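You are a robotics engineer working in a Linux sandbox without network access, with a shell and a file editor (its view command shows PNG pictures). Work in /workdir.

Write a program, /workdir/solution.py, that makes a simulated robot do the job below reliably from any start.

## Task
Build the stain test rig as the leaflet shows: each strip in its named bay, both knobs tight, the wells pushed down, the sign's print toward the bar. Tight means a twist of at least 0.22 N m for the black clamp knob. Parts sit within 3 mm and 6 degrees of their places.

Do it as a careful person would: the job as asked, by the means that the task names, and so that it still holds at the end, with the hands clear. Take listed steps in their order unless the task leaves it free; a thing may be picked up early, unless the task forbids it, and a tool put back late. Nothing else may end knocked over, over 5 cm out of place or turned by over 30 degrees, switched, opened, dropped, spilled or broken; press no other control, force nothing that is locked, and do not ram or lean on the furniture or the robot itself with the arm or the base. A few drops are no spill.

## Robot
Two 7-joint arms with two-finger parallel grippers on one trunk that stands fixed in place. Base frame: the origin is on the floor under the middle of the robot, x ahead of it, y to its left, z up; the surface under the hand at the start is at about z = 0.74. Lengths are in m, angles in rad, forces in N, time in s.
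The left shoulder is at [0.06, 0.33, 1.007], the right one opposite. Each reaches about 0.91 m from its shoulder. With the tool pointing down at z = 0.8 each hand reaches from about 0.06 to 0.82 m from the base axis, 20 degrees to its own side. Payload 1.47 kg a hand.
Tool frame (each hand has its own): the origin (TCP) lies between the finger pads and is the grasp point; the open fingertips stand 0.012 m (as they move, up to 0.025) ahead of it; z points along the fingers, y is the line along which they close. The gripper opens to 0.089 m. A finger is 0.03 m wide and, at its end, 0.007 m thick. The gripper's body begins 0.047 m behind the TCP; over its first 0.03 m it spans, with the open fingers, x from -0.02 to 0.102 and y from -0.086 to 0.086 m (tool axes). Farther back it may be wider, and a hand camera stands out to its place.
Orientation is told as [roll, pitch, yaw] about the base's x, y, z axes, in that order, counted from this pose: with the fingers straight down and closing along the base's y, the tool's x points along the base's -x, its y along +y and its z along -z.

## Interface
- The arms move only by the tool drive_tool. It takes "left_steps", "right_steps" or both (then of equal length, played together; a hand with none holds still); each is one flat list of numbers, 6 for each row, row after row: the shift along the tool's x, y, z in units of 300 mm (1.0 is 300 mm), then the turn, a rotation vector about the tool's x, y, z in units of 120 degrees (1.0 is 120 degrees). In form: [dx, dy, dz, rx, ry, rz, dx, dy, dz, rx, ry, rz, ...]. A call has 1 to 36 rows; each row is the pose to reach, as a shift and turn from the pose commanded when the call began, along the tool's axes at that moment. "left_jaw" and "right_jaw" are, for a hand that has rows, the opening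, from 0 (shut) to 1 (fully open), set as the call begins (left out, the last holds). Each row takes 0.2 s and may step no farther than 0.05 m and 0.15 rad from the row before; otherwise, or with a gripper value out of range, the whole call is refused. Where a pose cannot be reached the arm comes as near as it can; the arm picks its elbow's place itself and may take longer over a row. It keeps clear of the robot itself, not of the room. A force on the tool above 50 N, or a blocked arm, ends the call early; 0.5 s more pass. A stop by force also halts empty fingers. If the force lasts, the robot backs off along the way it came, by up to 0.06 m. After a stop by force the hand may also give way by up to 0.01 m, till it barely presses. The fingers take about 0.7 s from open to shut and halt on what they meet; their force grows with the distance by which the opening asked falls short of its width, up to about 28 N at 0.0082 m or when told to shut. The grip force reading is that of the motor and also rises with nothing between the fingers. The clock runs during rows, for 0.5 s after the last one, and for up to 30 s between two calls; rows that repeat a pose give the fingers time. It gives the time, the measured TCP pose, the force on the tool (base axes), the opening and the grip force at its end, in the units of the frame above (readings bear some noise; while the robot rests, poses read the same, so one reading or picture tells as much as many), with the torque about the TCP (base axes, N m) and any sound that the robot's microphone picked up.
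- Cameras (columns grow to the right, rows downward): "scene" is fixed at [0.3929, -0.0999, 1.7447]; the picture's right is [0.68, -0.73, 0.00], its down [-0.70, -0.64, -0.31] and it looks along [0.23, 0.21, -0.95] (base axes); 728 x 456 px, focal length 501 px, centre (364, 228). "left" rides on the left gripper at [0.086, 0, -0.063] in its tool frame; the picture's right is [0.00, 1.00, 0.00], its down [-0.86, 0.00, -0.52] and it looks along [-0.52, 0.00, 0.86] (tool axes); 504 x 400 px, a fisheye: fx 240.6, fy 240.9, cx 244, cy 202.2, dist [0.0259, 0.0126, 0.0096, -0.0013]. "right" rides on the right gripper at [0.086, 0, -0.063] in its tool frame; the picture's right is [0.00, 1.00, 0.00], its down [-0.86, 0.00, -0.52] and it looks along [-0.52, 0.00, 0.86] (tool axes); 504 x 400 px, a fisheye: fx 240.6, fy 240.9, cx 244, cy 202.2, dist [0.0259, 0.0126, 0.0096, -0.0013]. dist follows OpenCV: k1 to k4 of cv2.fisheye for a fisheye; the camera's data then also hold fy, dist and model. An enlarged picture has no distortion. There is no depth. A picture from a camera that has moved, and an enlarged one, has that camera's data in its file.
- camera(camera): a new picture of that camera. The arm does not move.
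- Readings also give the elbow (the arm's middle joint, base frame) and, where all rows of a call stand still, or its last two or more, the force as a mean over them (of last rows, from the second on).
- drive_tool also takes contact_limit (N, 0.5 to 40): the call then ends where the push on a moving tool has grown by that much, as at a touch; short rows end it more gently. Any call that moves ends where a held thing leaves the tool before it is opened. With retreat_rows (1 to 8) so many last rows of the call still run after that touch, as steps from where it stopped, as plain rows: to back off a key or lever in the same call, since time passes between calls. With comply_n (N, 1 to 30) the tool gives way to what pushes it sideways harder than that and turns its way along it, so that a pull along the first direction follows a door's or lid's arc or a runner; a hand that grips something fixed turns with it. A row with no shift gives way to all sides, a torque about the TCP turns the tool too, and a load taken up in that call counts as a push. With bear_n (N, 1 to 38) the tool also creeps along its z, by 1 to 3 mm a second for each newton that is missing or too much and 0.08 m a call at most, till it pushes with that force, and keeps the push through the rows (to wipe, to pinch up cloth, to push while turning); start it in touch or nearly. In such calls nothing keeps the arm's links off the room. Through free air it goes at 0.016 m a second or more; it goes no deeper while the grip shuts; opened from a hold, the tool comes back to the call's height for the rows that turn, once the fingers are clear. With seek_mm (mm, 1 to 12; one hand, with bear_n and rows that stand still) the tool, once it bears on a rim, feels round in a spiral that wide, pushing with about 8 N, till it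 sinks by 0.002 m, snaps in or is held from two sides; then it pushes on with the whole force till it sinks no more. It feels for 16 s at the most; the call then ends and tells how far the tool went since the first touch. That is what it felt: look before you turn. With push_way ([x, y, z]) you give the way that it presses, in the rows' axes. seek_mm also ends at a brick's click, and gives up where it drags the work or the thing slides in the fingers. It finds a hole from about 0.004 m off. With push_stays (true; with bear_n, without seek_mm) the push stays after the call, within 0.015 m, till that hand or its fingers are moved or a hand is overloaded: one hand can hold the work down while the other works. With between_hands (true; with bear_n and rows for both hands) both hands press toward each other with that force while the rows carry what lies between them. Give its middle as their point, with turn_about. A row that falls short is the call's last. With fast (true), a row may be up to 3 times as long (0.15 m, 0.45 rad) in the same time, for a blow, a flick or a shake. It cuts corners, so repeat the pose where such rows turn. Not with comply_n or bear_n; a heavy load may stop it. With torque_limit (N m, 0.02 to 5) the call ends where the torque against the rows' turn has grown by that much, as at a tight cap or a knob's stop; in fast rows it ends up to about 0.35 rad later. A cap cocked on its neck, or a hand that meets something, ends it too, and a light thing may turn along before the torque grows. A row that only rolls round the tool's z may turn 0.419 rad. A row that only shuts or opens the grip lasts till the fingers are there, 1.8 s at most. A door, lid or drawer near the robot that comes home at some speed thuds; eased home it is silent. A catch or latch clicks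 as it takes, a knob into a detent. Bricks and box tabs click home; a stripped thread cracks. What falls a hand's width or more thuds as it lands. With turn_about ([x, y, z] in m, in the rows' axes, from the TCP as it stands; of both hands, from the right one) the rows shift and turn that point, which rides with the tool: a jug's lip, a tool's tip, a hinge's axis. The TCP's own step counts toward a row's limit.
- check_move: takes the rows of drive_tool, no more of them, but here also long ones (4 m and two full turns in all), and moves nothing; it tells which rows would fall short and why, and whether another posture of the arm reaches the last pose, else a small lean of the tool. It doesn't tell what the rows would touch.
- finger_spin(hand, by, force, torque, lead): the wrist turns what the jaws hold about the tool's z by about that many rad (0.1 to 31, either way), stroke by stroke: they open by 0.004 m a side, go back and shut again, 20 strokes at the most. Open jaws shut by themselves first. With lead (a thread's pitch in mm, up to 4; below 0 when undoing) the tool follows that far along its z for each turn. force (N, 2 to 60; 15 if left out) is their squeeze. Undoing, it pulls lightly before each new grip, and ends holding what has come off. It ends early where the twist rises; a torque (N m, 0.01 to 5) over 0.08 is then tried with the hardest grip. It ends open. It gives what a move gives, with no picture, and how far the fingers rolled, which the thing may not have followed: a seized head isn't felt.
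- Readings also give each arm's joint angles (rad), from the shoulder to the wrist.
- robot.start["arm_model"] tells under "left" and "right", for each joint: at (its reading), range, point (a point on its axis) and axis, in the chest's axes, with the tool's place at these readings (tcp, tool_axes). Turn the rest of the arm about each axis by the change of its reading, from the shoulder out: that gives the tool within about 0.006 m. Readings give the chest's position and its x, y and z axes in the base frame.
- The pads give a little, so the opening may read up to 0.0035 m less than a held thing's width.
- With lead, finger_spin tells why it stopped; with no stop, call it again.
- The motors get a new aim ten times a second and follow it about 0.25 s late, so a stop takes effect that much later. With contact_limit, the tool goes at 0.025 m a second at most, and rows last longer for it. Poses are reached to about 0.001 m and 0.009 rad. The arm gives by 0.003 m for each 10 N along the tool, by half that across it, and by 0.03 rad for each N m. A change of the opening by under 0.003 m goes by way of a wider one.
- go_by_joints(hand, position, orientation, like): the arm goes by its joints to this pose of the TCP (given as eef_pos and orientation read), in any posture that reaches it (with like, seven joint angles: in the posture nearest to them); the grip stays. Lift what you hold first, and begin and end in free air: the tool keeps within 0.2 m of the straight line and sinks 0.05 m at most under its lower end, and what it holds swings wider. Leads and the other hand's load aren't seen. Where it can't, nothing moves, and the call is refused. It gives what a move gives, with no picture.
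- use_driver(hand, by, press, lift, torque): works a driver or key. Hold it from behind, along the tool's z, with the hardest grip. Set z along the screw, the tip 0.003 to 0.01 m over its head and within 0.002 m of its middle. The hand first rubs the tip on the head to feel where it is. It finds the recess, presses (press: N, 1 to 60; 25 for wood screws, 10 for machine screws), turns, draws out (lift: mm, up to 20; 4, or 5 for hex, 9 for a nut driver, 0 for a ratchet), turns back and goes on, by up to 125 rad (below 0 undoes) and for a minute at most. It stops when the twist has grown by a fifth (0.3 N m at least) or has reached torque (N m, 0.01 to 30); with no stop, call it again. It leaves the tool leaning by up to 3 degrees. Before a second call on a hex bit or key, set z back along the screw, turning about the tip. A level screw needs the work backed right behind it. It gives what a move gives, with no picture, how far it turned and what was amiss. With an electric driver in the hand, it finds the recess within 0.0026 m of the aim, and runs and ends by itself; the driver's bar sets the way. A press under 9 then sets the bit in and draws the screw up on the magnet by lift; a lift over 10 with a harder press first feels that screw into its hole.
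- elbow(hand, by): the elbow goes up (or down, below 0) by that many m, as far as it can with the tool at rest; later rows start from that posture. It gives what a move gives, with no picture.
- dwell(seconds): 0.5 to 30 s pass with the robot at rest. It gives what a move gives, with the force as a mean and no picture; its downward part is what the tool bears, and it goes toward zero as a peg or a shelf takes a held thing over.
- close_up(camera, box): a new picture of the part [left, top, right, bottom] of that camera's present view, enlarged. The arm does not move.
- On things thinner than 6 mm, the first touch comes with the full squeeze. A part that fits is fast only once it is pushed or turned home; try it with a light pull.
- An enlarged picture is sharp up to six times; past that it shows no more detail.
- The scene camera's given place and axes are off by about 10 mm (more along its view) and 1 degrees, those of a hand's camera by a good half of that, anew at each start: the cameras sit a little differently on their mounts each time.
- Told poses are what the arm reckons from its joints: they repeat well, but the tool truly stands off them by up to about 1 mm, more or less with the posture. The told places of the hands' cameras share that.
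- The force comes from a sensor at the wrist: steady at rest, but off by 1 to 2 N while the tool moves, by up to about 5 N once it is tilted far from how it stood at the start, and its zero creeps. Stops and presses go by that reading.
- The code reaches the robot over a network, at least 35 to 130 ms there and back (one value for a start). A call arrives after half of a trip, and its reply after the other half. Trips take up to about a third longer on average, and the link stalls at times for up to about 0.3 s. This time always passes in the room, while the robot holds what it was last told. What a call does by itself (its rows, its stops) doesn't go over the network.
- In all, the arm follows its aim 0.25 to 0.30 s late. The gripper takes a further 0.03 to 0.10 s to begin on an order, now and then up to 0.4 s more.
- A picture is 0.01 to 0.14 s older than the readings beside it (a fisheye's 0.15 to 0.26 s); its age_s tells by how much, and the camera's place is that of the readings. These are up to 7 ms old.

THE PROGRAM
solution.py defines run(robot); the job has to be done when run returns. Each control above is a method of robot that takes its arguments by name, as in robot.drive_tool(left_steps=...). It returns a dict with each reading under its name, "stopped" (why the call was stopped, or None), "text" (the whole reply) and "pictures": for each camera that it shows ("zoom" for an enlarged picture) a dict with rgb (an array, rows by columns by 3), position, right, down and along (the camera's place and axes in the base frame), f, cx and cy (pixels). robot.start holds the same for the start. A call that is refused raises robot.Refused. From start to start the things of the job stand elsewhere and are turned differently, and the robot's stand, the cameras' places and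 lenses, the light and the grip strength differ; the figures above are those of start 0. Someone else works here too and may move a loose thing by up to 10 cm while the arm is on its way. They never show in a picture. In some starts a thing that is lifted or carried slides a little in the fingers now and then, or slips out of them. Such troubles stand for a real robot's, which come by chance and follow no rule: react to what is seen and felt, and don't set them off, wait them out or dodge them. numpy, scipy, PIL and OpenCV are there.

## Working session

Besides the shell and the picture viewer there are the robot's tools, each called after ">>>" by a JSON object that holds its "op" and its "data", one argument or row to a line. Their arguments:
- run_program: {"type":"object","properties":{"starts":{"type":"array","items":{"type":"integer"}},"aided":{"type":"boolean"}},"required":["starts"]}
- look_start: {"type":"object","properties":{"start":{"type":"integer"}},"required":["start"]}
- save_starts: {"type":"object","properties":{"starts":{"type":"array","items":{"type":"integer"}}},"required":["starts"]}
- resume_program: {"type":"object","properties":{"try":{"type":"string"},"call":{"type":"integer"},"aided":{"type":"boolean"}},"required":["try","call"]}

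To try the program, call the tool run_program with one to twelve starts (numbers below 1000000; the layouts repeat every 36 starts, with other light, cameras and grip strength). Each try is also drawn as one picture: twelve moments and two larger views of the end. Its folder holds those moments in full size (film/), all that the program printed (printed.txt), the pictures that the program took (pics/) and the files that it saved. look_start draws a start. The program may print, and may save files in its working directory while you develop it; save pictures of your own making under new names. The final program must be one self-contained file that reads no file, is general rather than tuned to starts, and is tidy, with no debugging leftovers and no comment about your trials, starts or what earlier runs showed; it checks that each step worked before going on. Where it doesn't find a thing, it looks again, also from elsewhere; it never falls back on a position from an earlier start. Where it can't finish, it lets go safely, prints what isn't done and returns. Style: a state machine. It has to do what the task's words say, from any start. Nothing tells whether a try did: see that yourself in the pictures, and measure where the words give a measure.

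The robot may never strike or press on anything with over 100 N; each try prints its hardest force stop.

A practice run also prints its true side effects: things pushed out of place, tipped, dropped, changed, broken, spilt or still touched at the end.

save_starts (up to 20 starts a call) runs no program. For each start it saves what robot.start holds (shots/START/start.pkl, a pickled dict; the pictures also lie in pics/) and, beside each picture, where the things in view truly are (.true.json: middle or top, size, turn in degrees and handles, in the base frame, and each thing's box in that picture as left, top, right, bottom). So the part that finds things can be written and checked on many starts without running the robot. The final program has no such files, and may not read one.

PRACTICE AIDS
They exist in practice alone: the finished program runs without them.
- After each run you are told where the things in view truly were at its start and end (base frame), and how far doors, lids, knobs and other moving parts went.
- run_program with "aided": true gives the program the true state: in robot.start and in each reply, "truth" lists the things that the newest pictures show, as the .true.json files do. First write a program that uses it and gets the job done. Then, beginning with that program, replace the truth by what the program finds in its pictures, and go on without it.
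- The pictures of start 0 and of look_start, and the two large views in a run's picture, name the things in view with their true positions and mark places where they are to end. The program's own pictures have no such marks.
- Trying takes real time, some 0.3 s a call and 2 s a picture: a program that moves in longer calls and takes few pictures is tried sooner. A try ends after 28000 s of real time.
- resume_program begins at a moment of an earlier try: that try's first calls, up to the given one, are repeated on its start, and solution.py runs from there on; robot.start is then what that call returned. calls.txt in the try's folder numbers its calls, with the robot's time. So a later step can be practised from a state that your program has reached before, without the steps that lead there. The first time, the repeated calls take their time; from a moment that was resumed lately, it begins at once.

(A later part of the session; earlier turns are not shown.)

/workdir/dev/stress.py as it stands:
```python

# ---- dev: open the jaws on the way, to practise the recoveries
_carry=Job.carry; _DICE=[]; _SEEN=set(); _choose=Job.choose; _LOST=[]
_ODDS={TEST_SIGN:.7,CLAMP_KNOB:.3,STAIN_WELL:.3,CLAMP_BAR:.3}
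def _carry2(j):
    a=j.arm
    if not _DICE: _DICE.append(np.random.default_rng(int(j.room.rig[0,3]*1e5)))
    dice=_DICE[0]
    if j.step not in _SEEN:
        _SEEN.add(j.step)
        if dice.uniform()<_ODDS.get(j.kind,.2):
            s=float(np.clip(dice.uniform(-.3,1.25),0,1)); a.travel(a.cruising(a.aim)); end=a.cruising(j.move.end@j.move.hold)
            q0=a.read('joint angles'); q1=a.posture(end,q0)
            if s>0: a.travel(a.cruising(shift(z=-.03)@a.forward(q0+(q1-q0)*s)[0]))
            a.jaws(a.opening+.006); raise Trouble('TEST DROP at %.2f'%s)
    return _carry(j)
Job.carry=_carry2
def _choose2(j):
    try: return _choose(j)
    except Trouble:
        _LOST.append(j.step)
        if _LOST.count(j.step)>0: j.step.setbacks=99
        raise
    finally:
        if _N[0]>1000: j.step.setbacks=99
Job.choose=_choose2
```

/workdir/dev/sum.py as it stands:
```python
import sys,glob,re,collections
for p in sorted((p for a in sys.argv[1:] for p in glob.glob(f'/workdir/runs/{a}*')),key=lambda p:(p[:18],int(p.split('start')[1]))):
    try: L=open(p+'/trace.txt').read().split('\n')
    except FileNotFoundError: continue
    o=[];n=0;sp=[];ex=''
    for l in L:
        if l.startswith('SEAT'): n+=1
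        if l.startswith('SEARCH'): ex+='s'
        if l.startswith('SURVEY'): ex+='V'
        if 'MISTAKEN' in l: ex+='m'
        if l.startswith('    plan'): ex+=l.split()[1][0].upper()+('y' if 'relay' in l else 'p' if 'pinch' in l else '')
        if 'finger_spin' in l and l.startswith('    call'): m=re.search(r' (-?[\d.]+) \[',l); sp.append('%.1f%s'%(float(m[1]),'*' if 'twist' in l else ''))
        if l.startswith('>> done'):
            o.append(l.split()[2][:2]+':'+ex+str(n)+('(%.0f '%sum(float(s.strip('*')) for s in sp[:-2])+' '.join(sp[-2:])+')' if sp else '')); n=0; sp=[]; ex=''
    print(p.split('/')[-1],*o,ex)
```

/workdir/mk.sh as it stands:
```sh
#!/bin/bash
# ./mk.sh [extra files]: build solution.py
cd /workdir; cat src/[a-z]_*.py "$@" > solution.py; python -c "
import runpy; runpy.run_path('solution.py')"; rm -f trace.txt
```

>>> {"op": "run_program", "data": {
  "starts": [11,12,13,14,15,16,17,18,19,20,21,22]
}}

```text
start 11: the program ran to its end; ended at 1963 s after 1008 calls; force stops 0; side effects: none; picture: runs/022_start11/film.png
truly, at the start (base frame, m): test rig base middle [0.52, 0.023, 0.773], turned 2.0 degrees; plastic test strip middle [0.501, 0.205, 0.752], turned -124.0 degrees; pine test strip middle [0.592, 0.453, 0.752], turned 60.0 degrees; composite test strip middle [0.732, 0.335, 0.752], turned -176.0 degrees; red clamp bar middle [0.74, 0.03, 0.757], turned -90.0 degrees; white stain well middle [0.772, -0.306, 0.758], turned 63.0 degrees; white stain well middle [0.611, -0.134, 0.758], turned -104.0 degrees; white stain well middle [0.521, -0.168, 0.758], turned -121.0 degrees; yellow test sign middle [0.635, 0.285, 0.782], turned -100.0 degrees; black clamp knob middle [0.642, -0.195, 0.751],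 turned 105.0 degrees; black clamp knob middle [0.616, -0.372, 0.751], turned -123.0 degrees; pine card stand middle [0.634, 0.285, 0.752], turned -100.0 degrees; east letter tile middle [0.543, -0.48, 0.75], turned -170.0 degrees
truly, at the end (base frame, m): test rig base middle [0.52, 0.023, 0.773], turned 2.0 degrees; plastic test strip middle [0.444, 0.015, 0.767], turned -177.0 degrees; pine test strip middle [0.521, 0.018, 0.767], turned 2.0 degrees; composite test strip middle [0.596, 0.021, 0.767], turned -178.0 degrees; red clamp bar middle [0.519, 0.018, 0.785], turned 2.0 degrees; white stain well middle [0.595, 0.021, 0.798], turned 108.0 degrees; white stain well middle [0.52, 0.017, 0.798], turned -133.0 degrees; white stain well middle [0.444, 0.014, 0.798], turned -89.0 degrees; yellow test sign middle [0.412, 0.182, 0.741], turned 84.0 degrees; black clamp knob middle [0.38, 0.012, 0.801], turned 140.0 degrees; black clamp knob middle [0.66, 0.024, 0.801], turned 80.0 degrees; east letter tile middle [0.543, -0.48, 0.75], turned -170.0 degrees; orange compass point middle [0.551, -0.56, 0.75], turned 86.0 degrees; cream compass point middle [0.556, -0.639, 0.75], turned -82.0 degrees; pine card stand middle [0.634, 0.285, 0.752], turned -100.0 degrees; south letter tile middle [0.633, -0.48, 0.75], turned 5.0 degrees
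clamp bar on the studs, carry: TEST DROP at 0.63
knob 2 tight, carry: TEST DROP at 0.00
knob 2 tight, tighten: it turns too hard, or the strokes slip, at about 0.10 N m
well down on the pine strip, carry: TEST DROP at 0.00
sign in its slot, print toward the bar, carry: TEST DROP at 0.00
sign in its slot, print toward the bar, set_down: go_by_joints was refused: it found no way there; nothing moved
Not done: sign in its slot, print toward the bar

start 12: the program ran to its end; ended at 1222 s after 578 calls; force stops 0; side effects: none; picture: runs/022_start12/film.png
truly, at the start (base frame, m): test rig base middle [0.607, 0.002, 0.773], turned -87.0 degrees; plastic test strip middle [0.447, 0.056, 0.752], turned 164.0 degrees; pine test strip middle [0.473, 0.318, 0.752], turned -10.0 degrees; composite test strip middle [0.634, 0.338, 0.752], turned 171.0 degrees; red clamp bar middle [0.746, 0.03, 0.757], turned -87.0 degrees; white stain well middle [0.633, -0.292, 0.758], turned 7.0 degrees; white stain well middle [0.391, -0.371, 0.758], turned -122.0 degrees; white stain well middle [0.578, -0.232, 0.758], turned 102.0 degrees; yellow test sign middle [0.76, 0.306, 0.782], turned -113.0 degrees; black clamp knob middle [0.464, -0.229, 0.751], turned -87.0 degrees; black clamp knob middle [0.737, -0.244, 0.751], turned -124.0 degrees; pine bar rest middle [0.746, 0.03, 0.746], turned -87.0 degrees; east letter tile middle [0.543, -0.48, 0.75], turned -170.0 degrees
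truly, at the end (base frame, m): test rig base middle [0.607, 0.002, 0.773], turned -88.0 degrees; plastic test strip middle [0.6, 0.078, 0.767], turned -88.0 degrees; pine test strip middle [0.602, 0.003, 0.767], turned -88.0 degrees; composite test strip middle [0.605, -0.074, 0.767], turned 93.0 degrees; red clamp bar middle [0.603, 0.001, 0.785], turned 93.0 degrees; white stain well middle [0.603, 0.002, 0.798], turned 44.0 degrees; white stain well middle [0.607, -0.075, 0.798], turned 104.0 degrees; white stain well middle [0.6, 0.078, 0.798], turned 135.0 degrees; yellow test sign middle [0.674, 0.004, 0.785], turned -87.0 degrees; black clamp knob middle [0.596, 0.142, 0.801], turned -105.0 degrees; black clamp knob middle [0.608, -0.138, 0.801], turned -109.0 degrees; east letter tile middle [0.543, -0.48, 0.75], turned -170.0 degrees; orange compass point middle [0.551, -0.56, 0.75], turned 86.0 degrees; cream compass point middle [0.556, -0.639, 0.75], turned -82.0 degrees; south letter tile middle [0.633, -0.48, 0.75], turned 5.0 degrees
plastic strip in its bay, carry: TEST DROP at 0.46
knob 1 tight, grasp: the fingers closed to 0 mm
knob 1 tight, seat: the knob has slid so far that the hand has no room
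well down on the pine strip, carry: TEST DROP at 1.00
well down on the pine strip, seat: the well met something above its place
The rig is built.

start 13: the program ran to its end; ended at 1766 s after 807 calls; force stops 0; side effects: none; picture: runs/022_start13/film.png
truly, at the start (base frame, m): test rig base middle [0.604, 0.014, 0.773], turned -92.0 degrees; plastic test strip middle [0.455, 0.221, 0.752], turned -139.0 degrees; pine test strip middle [0.615, 0.512, 0.752], turned -113.0 degrees; composite test strip middle [0.555, 0.344, 0.752], turned -140.0 degrees; red clamp bar middle [0.747, 0.018, 0.757], turned -85.0 degrees; white stain well middle [0.531, -0.193, 0.758], turned 98.0 degrees; white stain well middle [0.716, -0.349, 0.758], turned -41.0 degrees; white stain well middle [0.691, -0.244, 0.758], turned 62.0 degrees; yellow test sign middle [0.71, 0.271, 0.782], turned -66.0 degrees; black clamp knob middle [0.38, -0.213, 0.751], turned 179.0 degrees; black clamp knob middle [0.629, -0.251, 0.751], turned -114.0 degrees; pine card stand middle [0.709, 0.27, 0.752], turned -66.0 degrees
truly, at the end (base frame, m): test rig base middle [0.602, 0.013, 0.773], turned -92.0 degrees; plastic test strip middle [0.6, 0.09, 0.767], turned 88.0 degrees; pine test strip middle [0.597, 0.014, 0.767], turned -92.0 degrees; composite test strip middle [0.594, -0.064, 0.767], turned -92.0 degrees; red clamp bar middle [0.597, 0.013, 0.785], turned 88.0 degrees; white stain well middle [0.6, 0.089, 0.798], turned 58.0 degrees; white stain well middle [0.595, -0.063, 0.798], turned -1.0 degrees; white stain well middle [0.598, 0.013, 0.798], turned -143.0 degrees; yellow test sign middle [0.671, 0.01, 0.785], turned -92.0 degrees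; black clamp knob middle [0.593, -0.127, 0.801], turned -16.0 degrees; black clamp knob middle [0.602, 0.153, 0.801], turned -137.0 degrees; east letter tile middle [0.543, -0.48, 0.75], turned -170.0 degrees; orange compass point middle [0.551, -0.56, 0.75], turned 86.0 degrees; cream compass point middle [0.556, -0.639, 0.75], turned -82.0 degrees; south letter tile middle [0.633, -0.48, 0.75], turned 5.0 degrees
plastic strip in its bay, grasp: the fingers closed to 0 mm
knob 2 tight, carry: TEST DROP at 1.00
knob 2 tight, tighten: it turns too hard, or the strokes slip, at about 0.11 N m
well down on the pine strip, carry: TEST DROP at 0.30
sign in its slot, print toward the bar, carry: TEST DROP at 0.90
The rig is built.

start 14: the program crashed; ended at 341 s after 214 calls; force stops 0; side effects: none; picture: runs/022_start14/film.png
truly, at the start (base frame, m): test rig base middle [0.476, -0.084, 0.773], turned 151.0 degrees; plastic test strip middle [0.629, 0.156, 0.752], turned -10.0 degrees; pine test strip middle [0.697, 0.4, 0.752], turned -21.0 degrees; composite test strip middle [0.492, 0.192, 0.752], turned 156.0 degrees; red clamp bar middle [0.753, -0.182, 0.757], turned -91.0 degrees; white stain well middle [0.602, -0.293, 0.758], turned 149.0 degrees; white stain well middle [0.552, -0.418, 0.758], turned -29.0 degrees; white stain well middle [0.686, -0.372, 0.758], turned 168.0 degrees; yellow test sign middle [0.748, 0.136, 0.782], turned -114.0 degrees; black clamp knob middle [0.503, -0.275, 0.751], turned -1.0 degrees; black clamp knob middle [0.442, -0.393, 0.751], turned -2.0 degrees
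truly, at the end (base frame, m): test rig base middle [0.476, -0.084, 0.773], turned 151.0 degrees; plastic test strip middle [0.545, -0.118, 0.767], turned -29.0 degrees; pine test strip middle [0.479, -0.08, 0.767], turned -29.0 degrees; composite test strip middle [0.412, -0.044, 0.767], turned -29.0 degrees; red clamp bar middle [0.754, -0.182, 0.757], turned -91.0 degrees; white stain well middle [0.602, -0.293, 0.758], turned 149.0 degrees; white stain well middle [0.552, -0.418, 0.758], turned -29.0 degrees; white stain well middle [0.686, -0.372, 0.758], turned 168.0 degrees; yellow test sign middle [0.748, 0.136, 0.782], turned -114.0 degrees; black clamp knob middle [0.503, -0.275, 0.751], turned -1.0 degrees; black clamp knob middle [0.442, -0.393, 0.751], turned -2.0 degrees; pine card stand middle [0.747, 0.137, 0.752], turned -114.0 degrees; east letter tile middle [0.543, -0.58, 0.75], turned -170.0 degrees; orange compass point middle [0.551, -0.66, 0.75], turned 86.0 degrees; south letter tile middle [0.633, -0.58, 0.75], turned 5.0 degrees; cream compass point middle [0.556, -0.739, 0.75], turned -82.0 degrees
clamp bar on the studs, carry: TEST DROP at 0.00
Traceback (most recent call last):
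  File "solution.py", line 2247, in run
    try: j.run()
         ~~~~~^^
  File "solution.py", line 1879, in run
    state = getattr(self, state.name.lower())()
  File "solution.py", line 2236, in g
    r=f(self)
  File "solution.py", line 2024, in search
    for found in find_fallen(views, self.kind, room.shape(place), room.floor(area), guesses):
                 ~~~~~~~~~~~^^^^^^^^^^^^^^^^^^^^^^^^^^^^^^^^^^^^^^^^^^^^^^^^^^^^^^^^^^^^^^^^
  File "solution.py", line 2223, in find_fallen
    r=_ff(*a); _w('    fallen',*['%.2f%s'%(f.support,_P(f.pose)) for f in r[:3]]); return r
  File "solution.py", line 952, in find_fallen
    for guess in fallen_poses(views, kind, known, floor, 8) + list(guesses):
                 ~~~~~~~~~~~~^^^^^^^^^^^^^^^^^^^^^^^^^^^^^^
  File "solution.py", line 893, in fallen_poses
    strays = [Strays(view, known) for view in views]
              ~~~~~~^^^^^^^^^^^^^
  File "solution.py", line 838, in __init__
    points, ways = known.outline(view.eye, 8000)[:2]
                   ~~~~~~~~~~~~~^^^^^^^^^^^^^^^^
  File "solution.py", line 281, in outline
    return (edges[i, 0] + way[i] * (along - i)[:, None], unit(way[i]),
            ~~~~~^^^^^^
IndexError: index 0 is out of bounds for axis 0 with size 0

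start 15: the program ran to its end; ended at 1374 s after 685 calls; force stops 0; side effects: none; picture: runs/022_start15/film.png
truly, at the start (base frame, m): test rig base middle [0.512, -0.129, 0.773], turned -180.0 degrees; plastic test strip middle [0.49, 0.097, 0.752], turned 27.0 degrees; pine test strip middle [0.64, 0.337, 0.752], turned -51.0 degrees; composite test strip middle [0.355, 0.07, 0.752], turned -45.0 degrees; red clamp bar middle [0.738, -0.094, 0.757], turned -94.0 degrees; white stain well middle [0.712, -0.289, 0.758], turned -89.0 degrees; white stain well middle [0.868, -0.389, 0.758], turned -179.0 degrees; white stain well middle [0.549, -0.329, 0.758], turned 89.0 degrees; yellow test sign middle [0.761, 0.202, 0.782], turned -102.0 degrees; black clamp knob middle [0.502, -0.269, 0.751], turned -113.0 degrees; black clamp knob middle [0.66, -0.404, 0.751], turned 72.0 degrees; pine bar rest middle [0.738, -0.094, 0.746], turned -94.0 degrees; east letter tile middle [0.543, -0.58, 0.75], turned -170.0 degrees
truly, at the end (base frame, m): test rig base middle [0.511, -0.129, 0.773], turned 180.0 degrees; plastic test strip middle [0.587, -0.125, 0.767], turned 0.0 degrees; pine test strip middle [0.512, -0.124, 0.767], turned 180.0 degrees; composite test strip middle [0.435, -0.124, 0.767], turned 180.0 degrees; red clamp bar middle [0.51, -0.124, 0.785], turned -180.0 degrees; white stain well middle [0.587, -0.124, 0.798], turned -53.0 degrees; white stain well middle [0.435, -0.124, 0.798], turned -126.0 degrees; white stain well middle [0.511, -0.124, 0.798], turned 125.0 degrees; yellow test sign middle [0.511, -0.199, 0.785], turned 180.0 degrees; black clamp knob middle [0.651, -0.124, 0.801], turned 139.0 degrees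; black clamp knob middle [0.371, -0.124, 0.801], turned 103.0 degrees; east letter tile middle [0.543, -0.58, 0.75], turned -170.0 degrees; orange compass point middle [0.551, -0.66, 0.75], turned 86.0 degrees; south letter tile middle [0.633, -0.58, 0.75], turned 5.0 degrees; cream compass point middle [0.556, -0.739, 0.75], turned -82.0 degrees
pine strip in its bay, carry: TEST DROP at 0.24
knob 2 tight, grasp: the fingers closed to 0 mm
well down on the composite strip, carry: TEST DROP at 0.98
sign in its slot, print toward the bar, grasp: the fingers met something on their way down
The rig is built.

start 16: the program ran to its end; ended at 2467 s after 1050 calls; force stops 0; side effects: none; picture: runs/022_start16/film.png
truly, at the start (base frame, m): test rig base middle [0.45, 0.094, 0.773], turned -16.0 degrees; plastic test strip middle [0.57, 0.397, 0.752], turned -86.0 degrees; pine test strip middle [0.607, 0.301, 0.752], turned 8.0 degrees; composite test strip middle [0.367, 0.361, 0.752], turned 65.0 degrees; red clamp bar middle [0.7, 0.112, 0.757], turned -84.0 degrees; white stain well middle [0.616, -0.093, 0.758], turned 74.0 degrees; white stain well middle [0.678, -0.234, 0.758], turned 80.0 degrees; white stain well middle [0.421, -0.262, 0.758], turned 81.0 degrees; yellow test sign middle [0.715, 0.41, 0.782], turned -67.0 degrees; black clamp knob middle [0.519, -0.112, 0.751], turned 135.0 degrees; black clamp knob middle [0.665, -0.288, 0.751], turned 94.0 degrees; east letter tile middle [0.543, -0.38, 0.75], turned -170.0 degrees; pine card stand middle [0.714, 0.409, 0.752], turned -67.0 degrees; pine bar rest middle [0.7, 0.112, 0.746], turned -84.0 degrees; south letter tile middle [0.633, -0.38, 0.75], turned 5.0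 degrees; orange compass point middle [0.551, -0.46, 0.75], turned 86.0 degrees
truly, at the end (base frame, m): test rig base middle [0.45, 0.094, 0.773], turned -16.0 degrees; plastic test strip middle [0.375, 0.112, 0.767], turned 164.0 degrees; pine test strip middle [0.449, 0.09, 0.767], turned -16.0 degrees; composite test strip middle [0.522, 0.069, 0.767], turned -16.0 degrees; red clamp bar middle [0.52, 0.065, 0.785], turned -13.0 degrees; white stain well middle [0.471, 0.235, 0.758], turned -56.0 degrees; white stain well middle [0.678, -0.234, 0.758], turned 80.0 degrees; white stain well middle [0.421, -0.262, 0.758], turned 81.0 degrees; yellow test sign middle [0.715, 0.41, 0.782], turned -67.0 degrees; black clamp knob middle [0.314, 0.129, 0.801], turned 119.0 degrees; black clamp knob middle [0.583, 0.05, 0.801], turned 180.0 degrees; cream compass point middle [0.556, -0.539, 0.75], turned -82.0 degrees; orange compass point middle [0.551, -0.46, 0.75], turned 86.0 degrees; east letter tile middle [0.543, -0.38, 0.75], turned -170.0 degrees; south letter tile middle [0.633, -0.38, 0.75], turned 5.0 degrees
plastic strip in its bay, grasp: the fingers closed to 0 mm
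pine strip in its bay, carry: TEST DROP at 1.00
composite strip in its bay, carry: stopped in row 6 (left hand): the held thing left the tool; the commanded pose is now the measured one
clamp bar on the studs, carry: TEST DROP at 0.09
knob 2 tight, carry: TEST DROP at 0.59
well down on the plastic strip, approach: the well is not where it was seen
well down on the plastic strip, seat: the well does not go in
well down on the plastic strip, seat: the well does not go in
well down on the plastic strip, seat: the well does not go in
well down on the plastic strip, seat: the well does not go in
well down on the plastic strip, seat: the well does not go in
well down on the plastic strip, seat: the well does not go in
well down on the plastic strip, seat: the well does not go in
Not done: well down on the plastic strip; well down on the pine strip; well down on the composite strip; sign in its slot, print toward the bar

start 17: the program crashed; ended at 901 s after 379 calls; force stops 0; side effects: none; picture: runs/022_start17/film.png
truly, at the start (base frame, m): test rig base middle [0.513, 0.105, 0.773], turned -128.0 degrees; plastic test strip middle [0.598, 0.389, 0.752], turned 167.0 degrees; pine test strip middle [0.853, 0.36, 0.752], turned 62.0 degrees; composite test strip middle [0.5, 0.404, 0.752], turned 165.0 degrees; red clamp bar middle [0.74, 0.078, 0.757], turned -88.0 degrees; white stain well middle [0.73, -0.145, 0.758], turned 157.0 degrees; white stain well middle [0.533, -0.213, 0.758], turned 113.0 degrees; white stain well middle [0.739, -0.253, 0.758], turned 120.0 degrees; yellow test sign middle [0.707, 0.357, 0.782], turned -93.0 degrees; black clamp knob middle [0.554, -0.15, 0.751], turned 94.0 degrees; black clamp knob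 middle [0.626, -0.207, 0.751], turned 171.0 degrees; pine card stand middle [0.706, 0.357, 0.752], turned -93.0 degrees
truly, at the end (base frame, m): test rig base middle [0.513, 0.105, 0.773], turned -128.0 degrees; plastic test strip middle [0.556, 0.169, 0.767], turned 53.0 degrees; pine test strip middle [0.509, 0.108, 0.767], turned -127.0 degrees; composite test strip middle [0.463, 0.048, 0.767], turned 53.0 degrees; red clamp bar middle [0.509, 0.108, 0.785], turned 53.0 degrees; white stain well middle [0.556, 0.169, 0.798], turned -162.0 degrees; white stain well middle [0.894, -0.522, 0.755], turned 127.0 degrees; white stain well middle [0.51, 0.109, 0.798], turned 172.0 degrees; yellow test sign middle [0.707, 0.357, 0.782], turned -93.0 degrees; black clamp knob middle [0.595, 0.219, 0.801], turned 128.0 degrees; black clamp knob middle [0.424, -0.003, 0.801], turned 154.0 degrees; east letter tile middle [0.543, -0.38, 0.75], turned -170.0 degrees; orange compass point middle [0.55, -0.46, 0.75], turned 86.0 degrees; south letter tile middle [0.633, -0.38, 0.75], turned 5.0 degrees
knob 2 tight, carry: TEST DROP at 0.73
well down on the pine strip, carry: TEST DROP at 0.77
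Traceback (most recent call last):
  File "solution.py", line 2247, in run
    try: j.run()
         ~~~~~^^
  File "solution.py", line 1879, in run
    state = getattr(self, state.name.lower())()
  File "solution.py", line 2236, in g
    r=f(self)
  File "solution.py", line 2024, in search
    for found in find_fallen(views, self.kind, room.shape(place), room.floor(area), guesses):
                 ~~~~~~~~~~~^^^^^^^^^^^^^^^^^^^^^^^^^^^^^^^^^^^^^^^^^^^^^^^^^^^^^^^^^^^^^^^^
  File "solution.py", line 2223, in find_fallen
    r=_ff(*a); _w('    fallen',*['%.2f%s'%(f.support,_P(f.pose)) for f in r[:3]]); return r
  File "solution.py", line 952, in find_fallen
    for guess in fallen_poses(views, kind, known, floor, 8) + list(guesses):
                 ~~~~~~~~~~~~^^^^^^^^^^^^^^^^^^^^^^^^^^^^^^
  File "solution.py", line 893, in fallen_poses
    strays = [Strays(view, known) for view in views]
              ~~~~~~^^^^^^^^^^^^^
  File "solution.py", line 838, in __init__
    points, ways = known.outline(view.eye, 8000)[:2]
                   ~~~~~~~~~~~~~^^^^^^^^^^^^^^^^
  File "solution.py", line 281, in outline
    return (edges[i, 0] + way[i] * (along - i)[:, None], unit(way[i]),
            ~~~~~^^^^^^
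IndexError: index 0 is out of bounds for axis 0 with size 0

start 18: the program crashed; ended at 1309 s after 646 calls; force stops 0; side effects: none; picture: runs/022_start18/film.png
truly, at the start (base frame, m): test rig base middle [0.61, 0.075, 0.773], turned -92.0 degrees; plastic test strip middle [0.458, 0.203, 0.752], turned 167.0 degrees; pine test strip middle [0.656, 0.516, 0.752], turned 103.0 degrees; composite test strip middle [0.498, 0.369, 0.752], turned 80.0 degrees; red clamp bar middle [0.753, 0.082, 0.757], turned -93.0 degrees; white stain well middle [0.461, 0.058, 0.758], turned 138.0 degrees; white stain well middle [0.594, -0.245, 0.758], turned 67.0 degrees; white stain well middle [0.352, -0.007, 0.758], turned 45.0 degrees; yellow test sign middle [0.618, 0.347, 0.782], turned -100.0 degrees; black clamp knob middle [0.694, -0.23, 0.751], turned -105.0 degrees; black clamp knob middle [0.428, -0.28, 0.751], turned 174.0 degrees; east letter tile middle [0.543, -0.38, 0.75], turned -170.0 degrees; south letter tile middle [0.633, -0.38, 0.75], turned 5.0 degrees; pine card stand middle [0.616, 0.347, 0.752], turned -100.0 degrees; orange compass point middle [0.551, -0.46, 0.75], turned 86.0 degrees
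truly, at the end (base frame, m): test rig base middle [0.609, 0.075, 0.773], turned -92.0 degrees; plastic test strip middle [0.606, 0.151, 0.767], turned -92.0 degrees; pine test strip middle [0.604, 0.075, 0.767], turned 88.0 degrees; composite test strip middle [0.601, -0.001, 0.767], turned 88.0 degrees; red clamp bar middle [0.604, 0.076, 0.785], turned 88.0 degrees; white stain well middle [0.608, 0.151, 0.798], turned 150.0 degrees; white stain well middle [0.602, 0.0, 0.798], turned 76.0 degrees; white stain well middle [0.605, 0.076, 0.798], turned 116.0 degrees; yellow test sign middle [0.651, 0.22, 0.776], turned -92.0 degrees; black clamp knob middle [0.609, 0.215, 0.801], turned -87.0 degrees; black clamp knob middle [0.599, -0.065, 0.801], turned 156.0 degrees; cream compass point middle [0.556, -0.539, 0.75], turned -82.0 degrees; orange compass point middle [0.551, -0.46, 0.75], turned 86.0 degrees; east letter tile middle [0.543, -0.38, 0.75], turned -170.0 degrees; pine card stand middle [0.617, 0.347, 0.752], turned -100.0 degrees; south letter tile middle [0.633, -0.38, 0.75], turned 5.0 degrees
pine strip in its bay, carry: TEST DROP at 0.42
composite strip in its bay, carry: TEST DROP at 0.00
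sign in its slot, print toward the bar, carry: TEST DROP at 0.50
Traceback (most recent call last):
  File "solution.py", line 2247, in run
    try: j.run()
         ~~~~~^^
  File "solution.py", line 1879, in run
    state = getattr(self, state.name.lower())()
  File "solution.py", line 2236, in g
    r=f(self)
  File "solution.py", line 2024, in search
    for found in find_fallen(views, self.kind, room.shape(place), room.floor(area), guesses):
                 ~~~~~~~~~~~^^^^^^^^^^^^^^^^^^^^^^^^^^^^^^^^^^^^^^^^^^^^^^^^^^^^^^^^^^^^^^^^
  File "solution.py", line 2223, in find_fallen
    r=_ff(*a); _w('    fallen',*['%.2f%s'%(f.support,_P(f.pose)) for f in r[:3]]); return r
  File "solution.py", line 952, in find_fallen
    for guess in fallen_poses(views, kind, known, floor, 8) + list(guesses):
                 ~~~~~~~~~~~~^^^^^^^^^^^^^^^^^^^^^^^^^^^^^^
  File "solution.py", line 893, in fallen_poses
    strays = [Strays(view, known) for view in views]
              ~~~~~~^^^^^^^^^^^^^
  File "solution.py", line 838, in __init__
    points, ways = known.outline(view.eye, 8000)[:2]
                   ~~~~~~~~~~~~~^^^^^^^^^^^^^^^^
  File "solution.py", line 281, in outline
    return (edges[i, 0] + way[i] * (along - i)[:, None], unit(way[i]),
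            ~~~~~^^^^^^
IndexError: index 0 is out of bounds for axis 0 with size 0

start 19: the program ran to its end; ended at 1997 s after 1031 calls; force stops 0; side effects: none; picture: runs/022_start19/film.png
truly, at the start (base frame, m): test rig base middle [0.604, -0.051, 0.773], turned -86.0 degrees; plastic test strip middle [0.557, 0.201, 0.752], turned -84.0 degrees; pine test strip middle [0.64, 0.392, 0.752], turned -47.0 degrees; composite test strip middle [0.416, 0.248, 0.752], turned 103.0 degrees; red clamp bar middle [0.748, -0.04, 0.757], turned -92.0 degrees; white stain well middle [0.579, -0.297, 0.758], turned 94.0 degrees; white stain well middle [0.565, -0.396, 0.758], turned -167.0 degrees; white stain well middle [0.699, -0.436, 0.758], turned 129.0 degrees; yellow test sign middle [0.744, 0.224, 0.782], turned -98.0 degrees; black clamp knob middle [0.4, -0.062, 0.751], turned 130.0 degrees; black clamp knob middle [0.657, -0.273, 0.751], turned 133.0 degrees
truly, at the end (base frame, m): test rig base middle [0.604, -0.051, 0.773], turned -86.0 degrees; plastic test strip middle [0.595, 0.025, 0.767], turned -87.0 degrees; pine test strip middle [0.599, -0.051, 0.767], turned -87.0 degrees; composite test strip middle [0.603, -0.127, 0.767], turned 94.0 degrees; red clamp bar middle [0.6, -0.052, 0.785], turned 94.0 degrees; white stain well middle [0.596, 0.024, 0.798], turned 59.0 degrees; white stain well middle [0.6, -0.051, 0.798], turned -175.0 degrees; white stain well middle [0.605, -0.127, 0.798], turned -65.0 degrees; yellow test sign middle [0.438, 0.163, 0.741], turned 0.0 degrees; black clamp knob middle [0.59, 0.088, 0.801], turned 82.0 degrees; black clamp knob middle [0.608, -0.191, 0.801], turned 109.0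 degrees; east letter tile middle [0.543, -0.53, 0.75], turned -170.0 degrees; orange compass point middle [0.551, -0.61, 0.75], turned 86.0 degrees; cream compass point middle [0.556, -0.689, 0.75], turned -82.0 degrees; south letter tile middle [0.633, -0.53, 0.75], turned 5.0 degrees
well down on the plastic strip, carry: TEST DROP at 0.47
well down on the composite strip, carry: TEST DROP at 0.07
sign in its slot, print toward the bar, carry: TEST DROP at 0.64
sign in its slot, print toward the bar, set_down: the sign does not sit in the fingers as it did
Not done: sign in its slot, print toward the bar

start 20: the program ran to its end; ended at 1256 s after 556 calls; force stops 0; side effects: none; picture: runs/022_start20/film.png
truly, at the start (base frame, m): test rig base middle [0.476, 0.015, 0.773], turned -169.0 degrees; plastic test strip middle [0.564, 0.309, 0.752], turned -99.0 degrees; pine test strip middle [0.665, 0.452, 0.752], turned -41.0 degrees; composite test strip middle [0.449, 0.229, 0.752], turned -101.0 degrees; red clamp bar middle [0.715, -0.04, 0.757], turned -95.0 degrees; white stain well middle [0.595, -0.301, 0.758], turned 41.0 degrees; white stain well middle [0.441, -0.352, 0.758], turned 32.0 degrees; white stain well middle [0.832, -0.186, 0.758], turned 67.0 degrees; yellow test sign middle [0.728, 0.223, 0.782], turned -99.0 degrees; black clamp knob middle [0.578, -0.245, 0.751], turned 85.0 degrees; black clamp knob middle [0.657, -0.345, 0.751], turned -135.0 degrees; pine card stand middle [0.727, 0.223, 0.752], turned -99.0 degrees; east letter tile middle [0.543, -0.48, 0.75], turned -170.0 degrees; pine bar rest middle [0.715, -0.04, 0.746], turned -95.0 degrees; south letter tile middle [0.633, -0.48, 0.75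], turned 5.0 degrees
truly, at the end (base frame, m): test rig base middle [0.475, 0.013, 0.773], turned -168.0 degrees; plastic test strip middle [0.548, 0.034, 0.767], turned -168.0 degrees; pine test strip middle [0.475, 0.018, 0.767], turned -168.0 degrees; composite test strip middle [0.4, 0.003, 0.767], turned -168.0 degrees; red clamp bar middle [0.473, 0.018, 0.785], turned -168.0 degrees; white stain well middle [0.548, 0.033, 0.798], turned 39.0 degrees; white stain well middle [0.474, 0.018, 0.798], turned -52.0 degrees; white stain well middle [0.399, 0.003, 0.798], turned -113.0 degrees; yellow test sign middle [0.49, -0.053, 0.785], turned -168.0 degrees; black clamp knob middle [0.611, 0.047, 0.801], turned 118.0 degrees; black clamp knob middle [0.337, -0.011, 0.801], turned -129.0 degrees; east letter tile middle [0.543, -0.48, 0.75], turned -170.0 degrees; orange compass point middle [0.551, -0.56, 0.75], turned 86.0 degrees; cream compass point middle [0.556, -0.639, 0.75], turned -82.0 degrees; south letter tile middle [0.633, -0.48, 0.75], turned 5.0 degrees
well down on the pine strip, carry: TEST DROP at 0.16
sign in its slot, print toward the bar, carry: TEST DROP at 0.00
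The rig is built.

start 21: the program crashed; ended at 684 s after 326 calls; force stops 0; side effects: none; picture: runs/022_start21/film.png
truly, at the start (base frame, m): test rig base middle [0.601, 0.033, 0.773], turned -91.0 degrees; plastic test strip middle [0.444, 0.223, 0.752], turned 64.0 degrees; pine test strip middle [0.614, 0.426, 0.752], turned -128.0 degrees; composite test strip middle [0.452, 0.341, 0.752], turned 175.0 degrees; red clamp bar middle [0.736, 0.008, 0.757], turned -93.0 degrees; white stain well middle [0.752, -0.408, 0.758], turned -171.0 degrees; white stain well middle [0.496, -0.325, 0.758], turned -85.0 degrees; white stain well middle [0.519, -0.208, 0.758], turned -119.0 degrees; yellow test sign middle [0.605, 0.299, 0.782], turned -125.0 degrees; black clamp knob middle [0.439, -0.011, 0.751], turned -168.0 degrees; black clamp knob middle [0.617, -0.334, 0.751], turned -18.0 degrees; pine card stand middle [0.604, 0.299, 0.752], turned -125.0 degrees; east letter tile middle [0.543, -0.48, 0.75], turned -170.0 degrees; south letter tile middle [0.633, -0.48, 0.75], turned 5.0 degrees; pine bar rest middle [0.736, 0.008, 0.746], turned -93.0 degrees
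truly, at the end (base frame, m): test rig base middle [0.601, 0.033, 0.773], turned -90.0 degrees; plastic test strip middle [0.596, 0.109, 0.767], turned 90.0 degrees; pine test strip middle [0.596, 0.034, 0.767], turned -90.0 degrees; composite test strip middle [0.596, -0.043, 0.767], turned 90.0 degrees; red clamp bar middle [0.595, 0.033, 0.785], turned 90.0 degrees; white stain well middle [0.752, -0.408, 0.758], turned -171.0 degrees; white stain well middle [0.496, -0.325, 0.758], turned -85.0 degrees; white stain well middle [0.519, -0.208, 0.758], turned -119.0 degrees; yellow test sign middle [0.605, 0.299, 0.782], turned -125.0 degrees; black clamp knob middle [0.439, -0.011, 0.751], turned -168.0 degrees; black clamp knob middle [0.597, 0.173, 0.801], turned -20.0 degrees; east letter tile middle [0.543, -0.48, 0.75], turned -170.0 degrees; orange compass point middle [0.551, -0.56, 0.75], turned 86.0 degrees; pine card stand middle [0.604, 0.299, 0.752], turned -125.0 degrees; cream compass point middle [0.556, -0.639, 0.75], turned -82.0 degrees; south letter tile middle [0.633, -0.48, 0.75], turned 5.0 degrees
plastic strip in its bay, grasp: the fingers closed to 0 mm
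Traceback (most recent call last):
  File "solution.py", line 2247, in run
    try: j.run()
         ~~~~~^^
  File "solution.py", line 1879, in run
    state = getattr(self, state.name.lower())()
  File "solution.py", line 2236, in g
    r=f(self)
  File "solution.py", line 2024, in search
    for found in find_fallen(views, self.kind, room.shape(place), room.floor(area), guesses):
                 ~~~~~~~~~~~^^^^^^^^^^^^^^^^^^^^^^^^^^^^^^^^^^^^^^^^^^^^^^^^^^^^^^^^^^^^^^^^
  File "solution.py", line 2223, in find_fallen
    r=_ff(*a); _w('    fallen',*['%.2f%s'%(f.support,_P(f.pose)) for f in r[:3]]); return r
  File "solution.py", line 952, in find_fallen
    for guess in fallen_poses(views, kind, known, floor, 8) + list(guesses):
                 ~~~~~~~~~~~~^^^^^^^^^^^^^^^^^^^^^^^^^^^^^^
  File "solution.py", line 893, in fallen_poses
    strays = [Strays(view, known) for view in views]
              ~~~~~~^^^^^^^^^^^^^
  File "solution.py", line 838, in __init__
    points, ways = known.outline(view.eye, 8000)[:2]
                   ~~~~~~~~~~~~~^^^^^^^^^^^^^^^^
  File "solution.py", line 281, in outline
    return (edges[i, 0] + way[i] * (along - i)[:, None], unit(way[i]),
            ~~~~~^^^^^^
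IndexError: index 0 is out of bounds for axis 0 with size 0

start 22: the program crashed; ended at 1211 s after 582 calls; force stops 0; side effects: none; picture: runs/022_start22/film.png
truly, at the start (base frame, m): test rig base middle [0.515, -0.093, 0.773], turned 4.0 degrees; plastic test strip middle [0.459, 0.214, 0.752], turned -39.0 degrees; pine test strip middle [0.602, 0.334, 0.752], turned 63.0 degrees; composite test strip middle [0.631, 0.079, 0.752], turned 54.0 degrees; red clamp bar middle [0.738, -0.113, 0.757], turned -94.0 degrees; white stain well middle [0.662, -0.389, 0.758], turned 144.0 degrees; white stain well middle [0.546, -0.231, 0.758], turned -128.0 degrees; white stain well middle [0.607, -0.294, 0.758], turned 5.0 degrees; yellow test sign middle [0.727, 0.213, 0.782], turned -66.0 degrees; black clamp knob middle [0.741, -0.383, 0.751], turned -26.0 degrees; black clamp knob middle [0.473, -0.249, 0.751], turned -104.0 degrees; pine card stand middle [0.726, 0.212, 0.752], turned -66.0 degrees; pine bar rest middle [0.738, -0.113, 0.746], turned -94.0 degrees
truly, at the end (base frame, m): test rig base middle [0.514, -0.093, 0.773], turned 4.0 degrees; plastic test strip middle [0.439, -0.103, 0.767], turned -176.0 degrees; pine test strip middle [0.515, -0.098, 0.767], turned 4.0 degrees; composite test strip middle [0.591, -0.093, 0.767], turned 4.0 degrees; red clamp bar middle [0.515, -0.098, 0.785], turned -176.0 degrees; white stain well middle [0.76, -0.455, 0.755], turned -56.0 degrees; white stain well middle [0.439, -0.102, 0.798], turned -175.0 degrees; white stain well middle [0.516, -0.098, 0.798], turned 47.0 degrees; yellow test sign middle [0.727, 0.213, 0.782], turned -66.0 degrees; black clamp knob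 middle [0.654, -0.089, 0.801], turned 16.0 degrees; black clamp knob middle [0.375, -0.107, 0.801], turned 141.0 degrees; east letter tile middle [0.543, -0.58, 0.75], turned -170.0 degrees; south letter tile middle [0.633, -0.58, 0.75], turned 5.0 degrees; orange compass point middle [0.551, -0.66, 0.75], turned 86.0 degrees; cream compass point middle [0.676, -0.66, 0.75], turned 95.0 degrees; cream compass point middle [0.556, -0.739, 0.75], turned -82.0 degrees
clamp bar on the studs, carry: stopped in row 5 (right hand): the held thing left the tool; the commanded pose is now the measured one
well down on the composite strip, carry: TEST DROP at 0.84
Traceback (most recent call last):
  File "solution.py", line 2247, in run
    try: j.run()
         ~~~~~^^
  File "solution.py", line 1879, in run
    state = getattr(self, state.name.lower())()
  File "solution.py", line 2236, in g
    r=f(self)
  File "solution.py", line 2024, in search
    for found in find_fallen(views, self.kind, room.shape(place), room.floor(area), guesses):
                 ~~~~~~~~~~~^^^^^^^^^^^^^^^^^^^^^^^^^^^^^^^^^^^^^^^^^^^^^^^^^^^^^^^^^^^^^^^^
  File "solution.py", line 2223, in find_fallen
    r=_ff(*a); _w('    fallen',*['%.2f%s'%(f.support,_P(f.pose)) for f in r[:3]]); return r
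  File "solution.py", line 952, in find_fallen
    for guess in fallen_poses(views, kind, known, floor, 8) + list(guesses):
                 ~~~~~~~~~~~~^^^^^^^^^^^^^^^^^^^^^^^^^^^^^^
  File "solution.py", line 893, in fallen_poses
    strays = [Strays(view, known) for view in views]
              ~~~~~~^^^^^^^^^^^^^
  File "solution.py", line 838, in __init__
    points, ways = known.outline(view.eye, 8000)[:2]
                   ~~~~~~~~~~~~~^^^^^^^^^^^^^^^^
  File "solution.py", line 281, in outline
    return (edges[i, 0] + way[i] * (along - i)[:, None], unit(way[i]),
            ~~~~~^^^^^^
IndexError: index 0 is out of bounds for axis 0 with size 0
```

```bash
cd /workdir
python dev/sum.py 022; grep -A14 "TEST DROP" runs/022_start14/trace.txt | cut -c1-170
```

```text
022_start11 pl:VL1 pi:L1 co:L1 cl:LsssmsmsmsmsmsmsmsmssR1 kn:R1(38 0.0* 0.0*) kn:RsRysLsLysLysLysL2(50 0.0* 0.0*) we:L1 we:RsRysR1 we:R1 LsLysRysLy
022_start12 pl:VLsLpsL1 pi:L1 co:L1 cl:L1 kn:LsRsL2(38 0.0* 0.0*) kn:R1(38 0.0* 0.0*) we:R1 we:RsmRs1 we:sR1 si:L1 
022_start13 pl:VLsLysL1 pi:LysL1 co:L1 cl:L1 kn:R1(38 0.5 0.0*) kn:RssRysRsR3(55 0.1* 0.0*) we:R1 we:RsRysR1 we:R1 si:LssssLysL1 
022_start14 pl:VL1 pi:L1 co:L1 Rsssmsss
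022_start15 pl:VL1 pi:LsL1 co:L1 cl:R1 kn:R1(37 0.0* 0.0*) kn:RsR1(38 0.0* 0.0*) we:R1 we:R1 we:RsmsmsmsmsmsmsmsmsmssR1 si:LsL1 
022_start16 pl:VLsL1 pi:Ls0 co:LsL1 cl:LsL1 kn:L1(37 0.0* 0.0*) kn:RssRysL1(38 0.0* 0.0*) LsRsRsRsLsLsLsLsL
022_start17 pl:VL1 pi:L1 co:L1 cl:L1 kn:L1(38 0.0* 0.0*) kn:RsR1(38 0.0* 0.0*) we:R1 we:RsmR1 sss
022_start18 pl:VL1 pi:LsmsmsmsmsmssL1 co:LsL1 cl:L1 kn:R1(38 0.0* 0.0*) kn:R1(38 0.0* 0.0*) we:L1 we:L1 we:R1 Lsmsmsmsmssss
022_start19 pl:VL1 pi:L1 co:L1 cl:R1 kn:R1(37 0.2* 0.0*) kn:R1(38 0.0* 0.0*) we:RsR1 we:R1 we:RsRysR1 LsssLysLysLysLysLysLysLysLysLysLysLysLysLysLy
022_start20 pl:VL1 pi:L1 co:L1 cl:R1 kn:R1(38 0.0* 0.0*) kn:R1(38 0.0* 0.0*) we:R1 we:RsR1 we:R1 si:LsLysLysLysL1 
022_start21 pl:VLsL1 pi:L1 co:L1 cl:L1 kn:R1(38 0.0* 0.0*) mssmsmsmss
022_start22 pl:VL1 pi:L1 co:L1 cl:RsR1 kn:R1(38 0.0* 0.0*) kn:R1(38 0.0* 0.0*) we:R1 we:R1 Rsmsmsmsmsmsmsmssmsmsmsmss
>> clamp bar on the studs, carry: TEST DROP at 0.00
RECOVER call 137 view 36 right [ 0.7534 -0.1819  0.8599] 0.0515
    call 141 drive_tool t 225.8 stopped in row 12 (right hand): the force on the tool changed by as mu   [0.5729, 0.034, 0.7616] [0.1, 0.7, 0.8] 0.0515
SEARCH call 143 view 36 right [0.5721 0.0335 0.8314] 0.0595
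    fit refit_rig rig v [36, 37, 38] sup 0.71 seen 0.68 [-2.   0.9 -0.1] [-0.  -0.1  0.1]
    fit refit_rig rig v [36, 37, 38] sup 0.71 seen 0.68 [-2.   0.9 -0.1] [-0.  -0.1  0.1]
    fallen 0.37[ 0.753 -0.049  0.765]89/121 0.29[ 0.75  -0.075  0.77 ]91/122 0.28[ 0.753 -0.047  0.766]97/116
CHOOSE call 154 view 39 right [0.5726 0.0337 0.9302] 0.0887
SEARCH call 154 view 39 right [0.5726 0.0337 0.9302] 0.0887
    fit refit_rig rig v [39, 40, 41] sup 0.73 seen 0.64 [-0.1 -0.1 -0. ] [0.  0.1 0. ]
    fit refit_rig rig v [39, 40, 41] sup 0.73 seen 0.64 [-0.1 -0.1 -0. ] [0.  0.1 0. ]
    fallen 0.34[ 0.694 -0.03   0.809]91/77 0.29[0.494 0.002 0.759]151/96 0.28[ 0.526 -0.015  0.761]150/94
CHOOSE call 163 view 42 right [0.5101 0.0399 0.93  ] 0.0887
SEARCH call 163 view 42 right [0.5101 0.0399 0.93  ] 0.0887
    fallen 0.62[ 0.757 -0.106  0.756]-90/1 0.61[ 0.757 -0.106  0.756]-90/1 0.52[ 0.756 -0.165  0.757]-91/8
```

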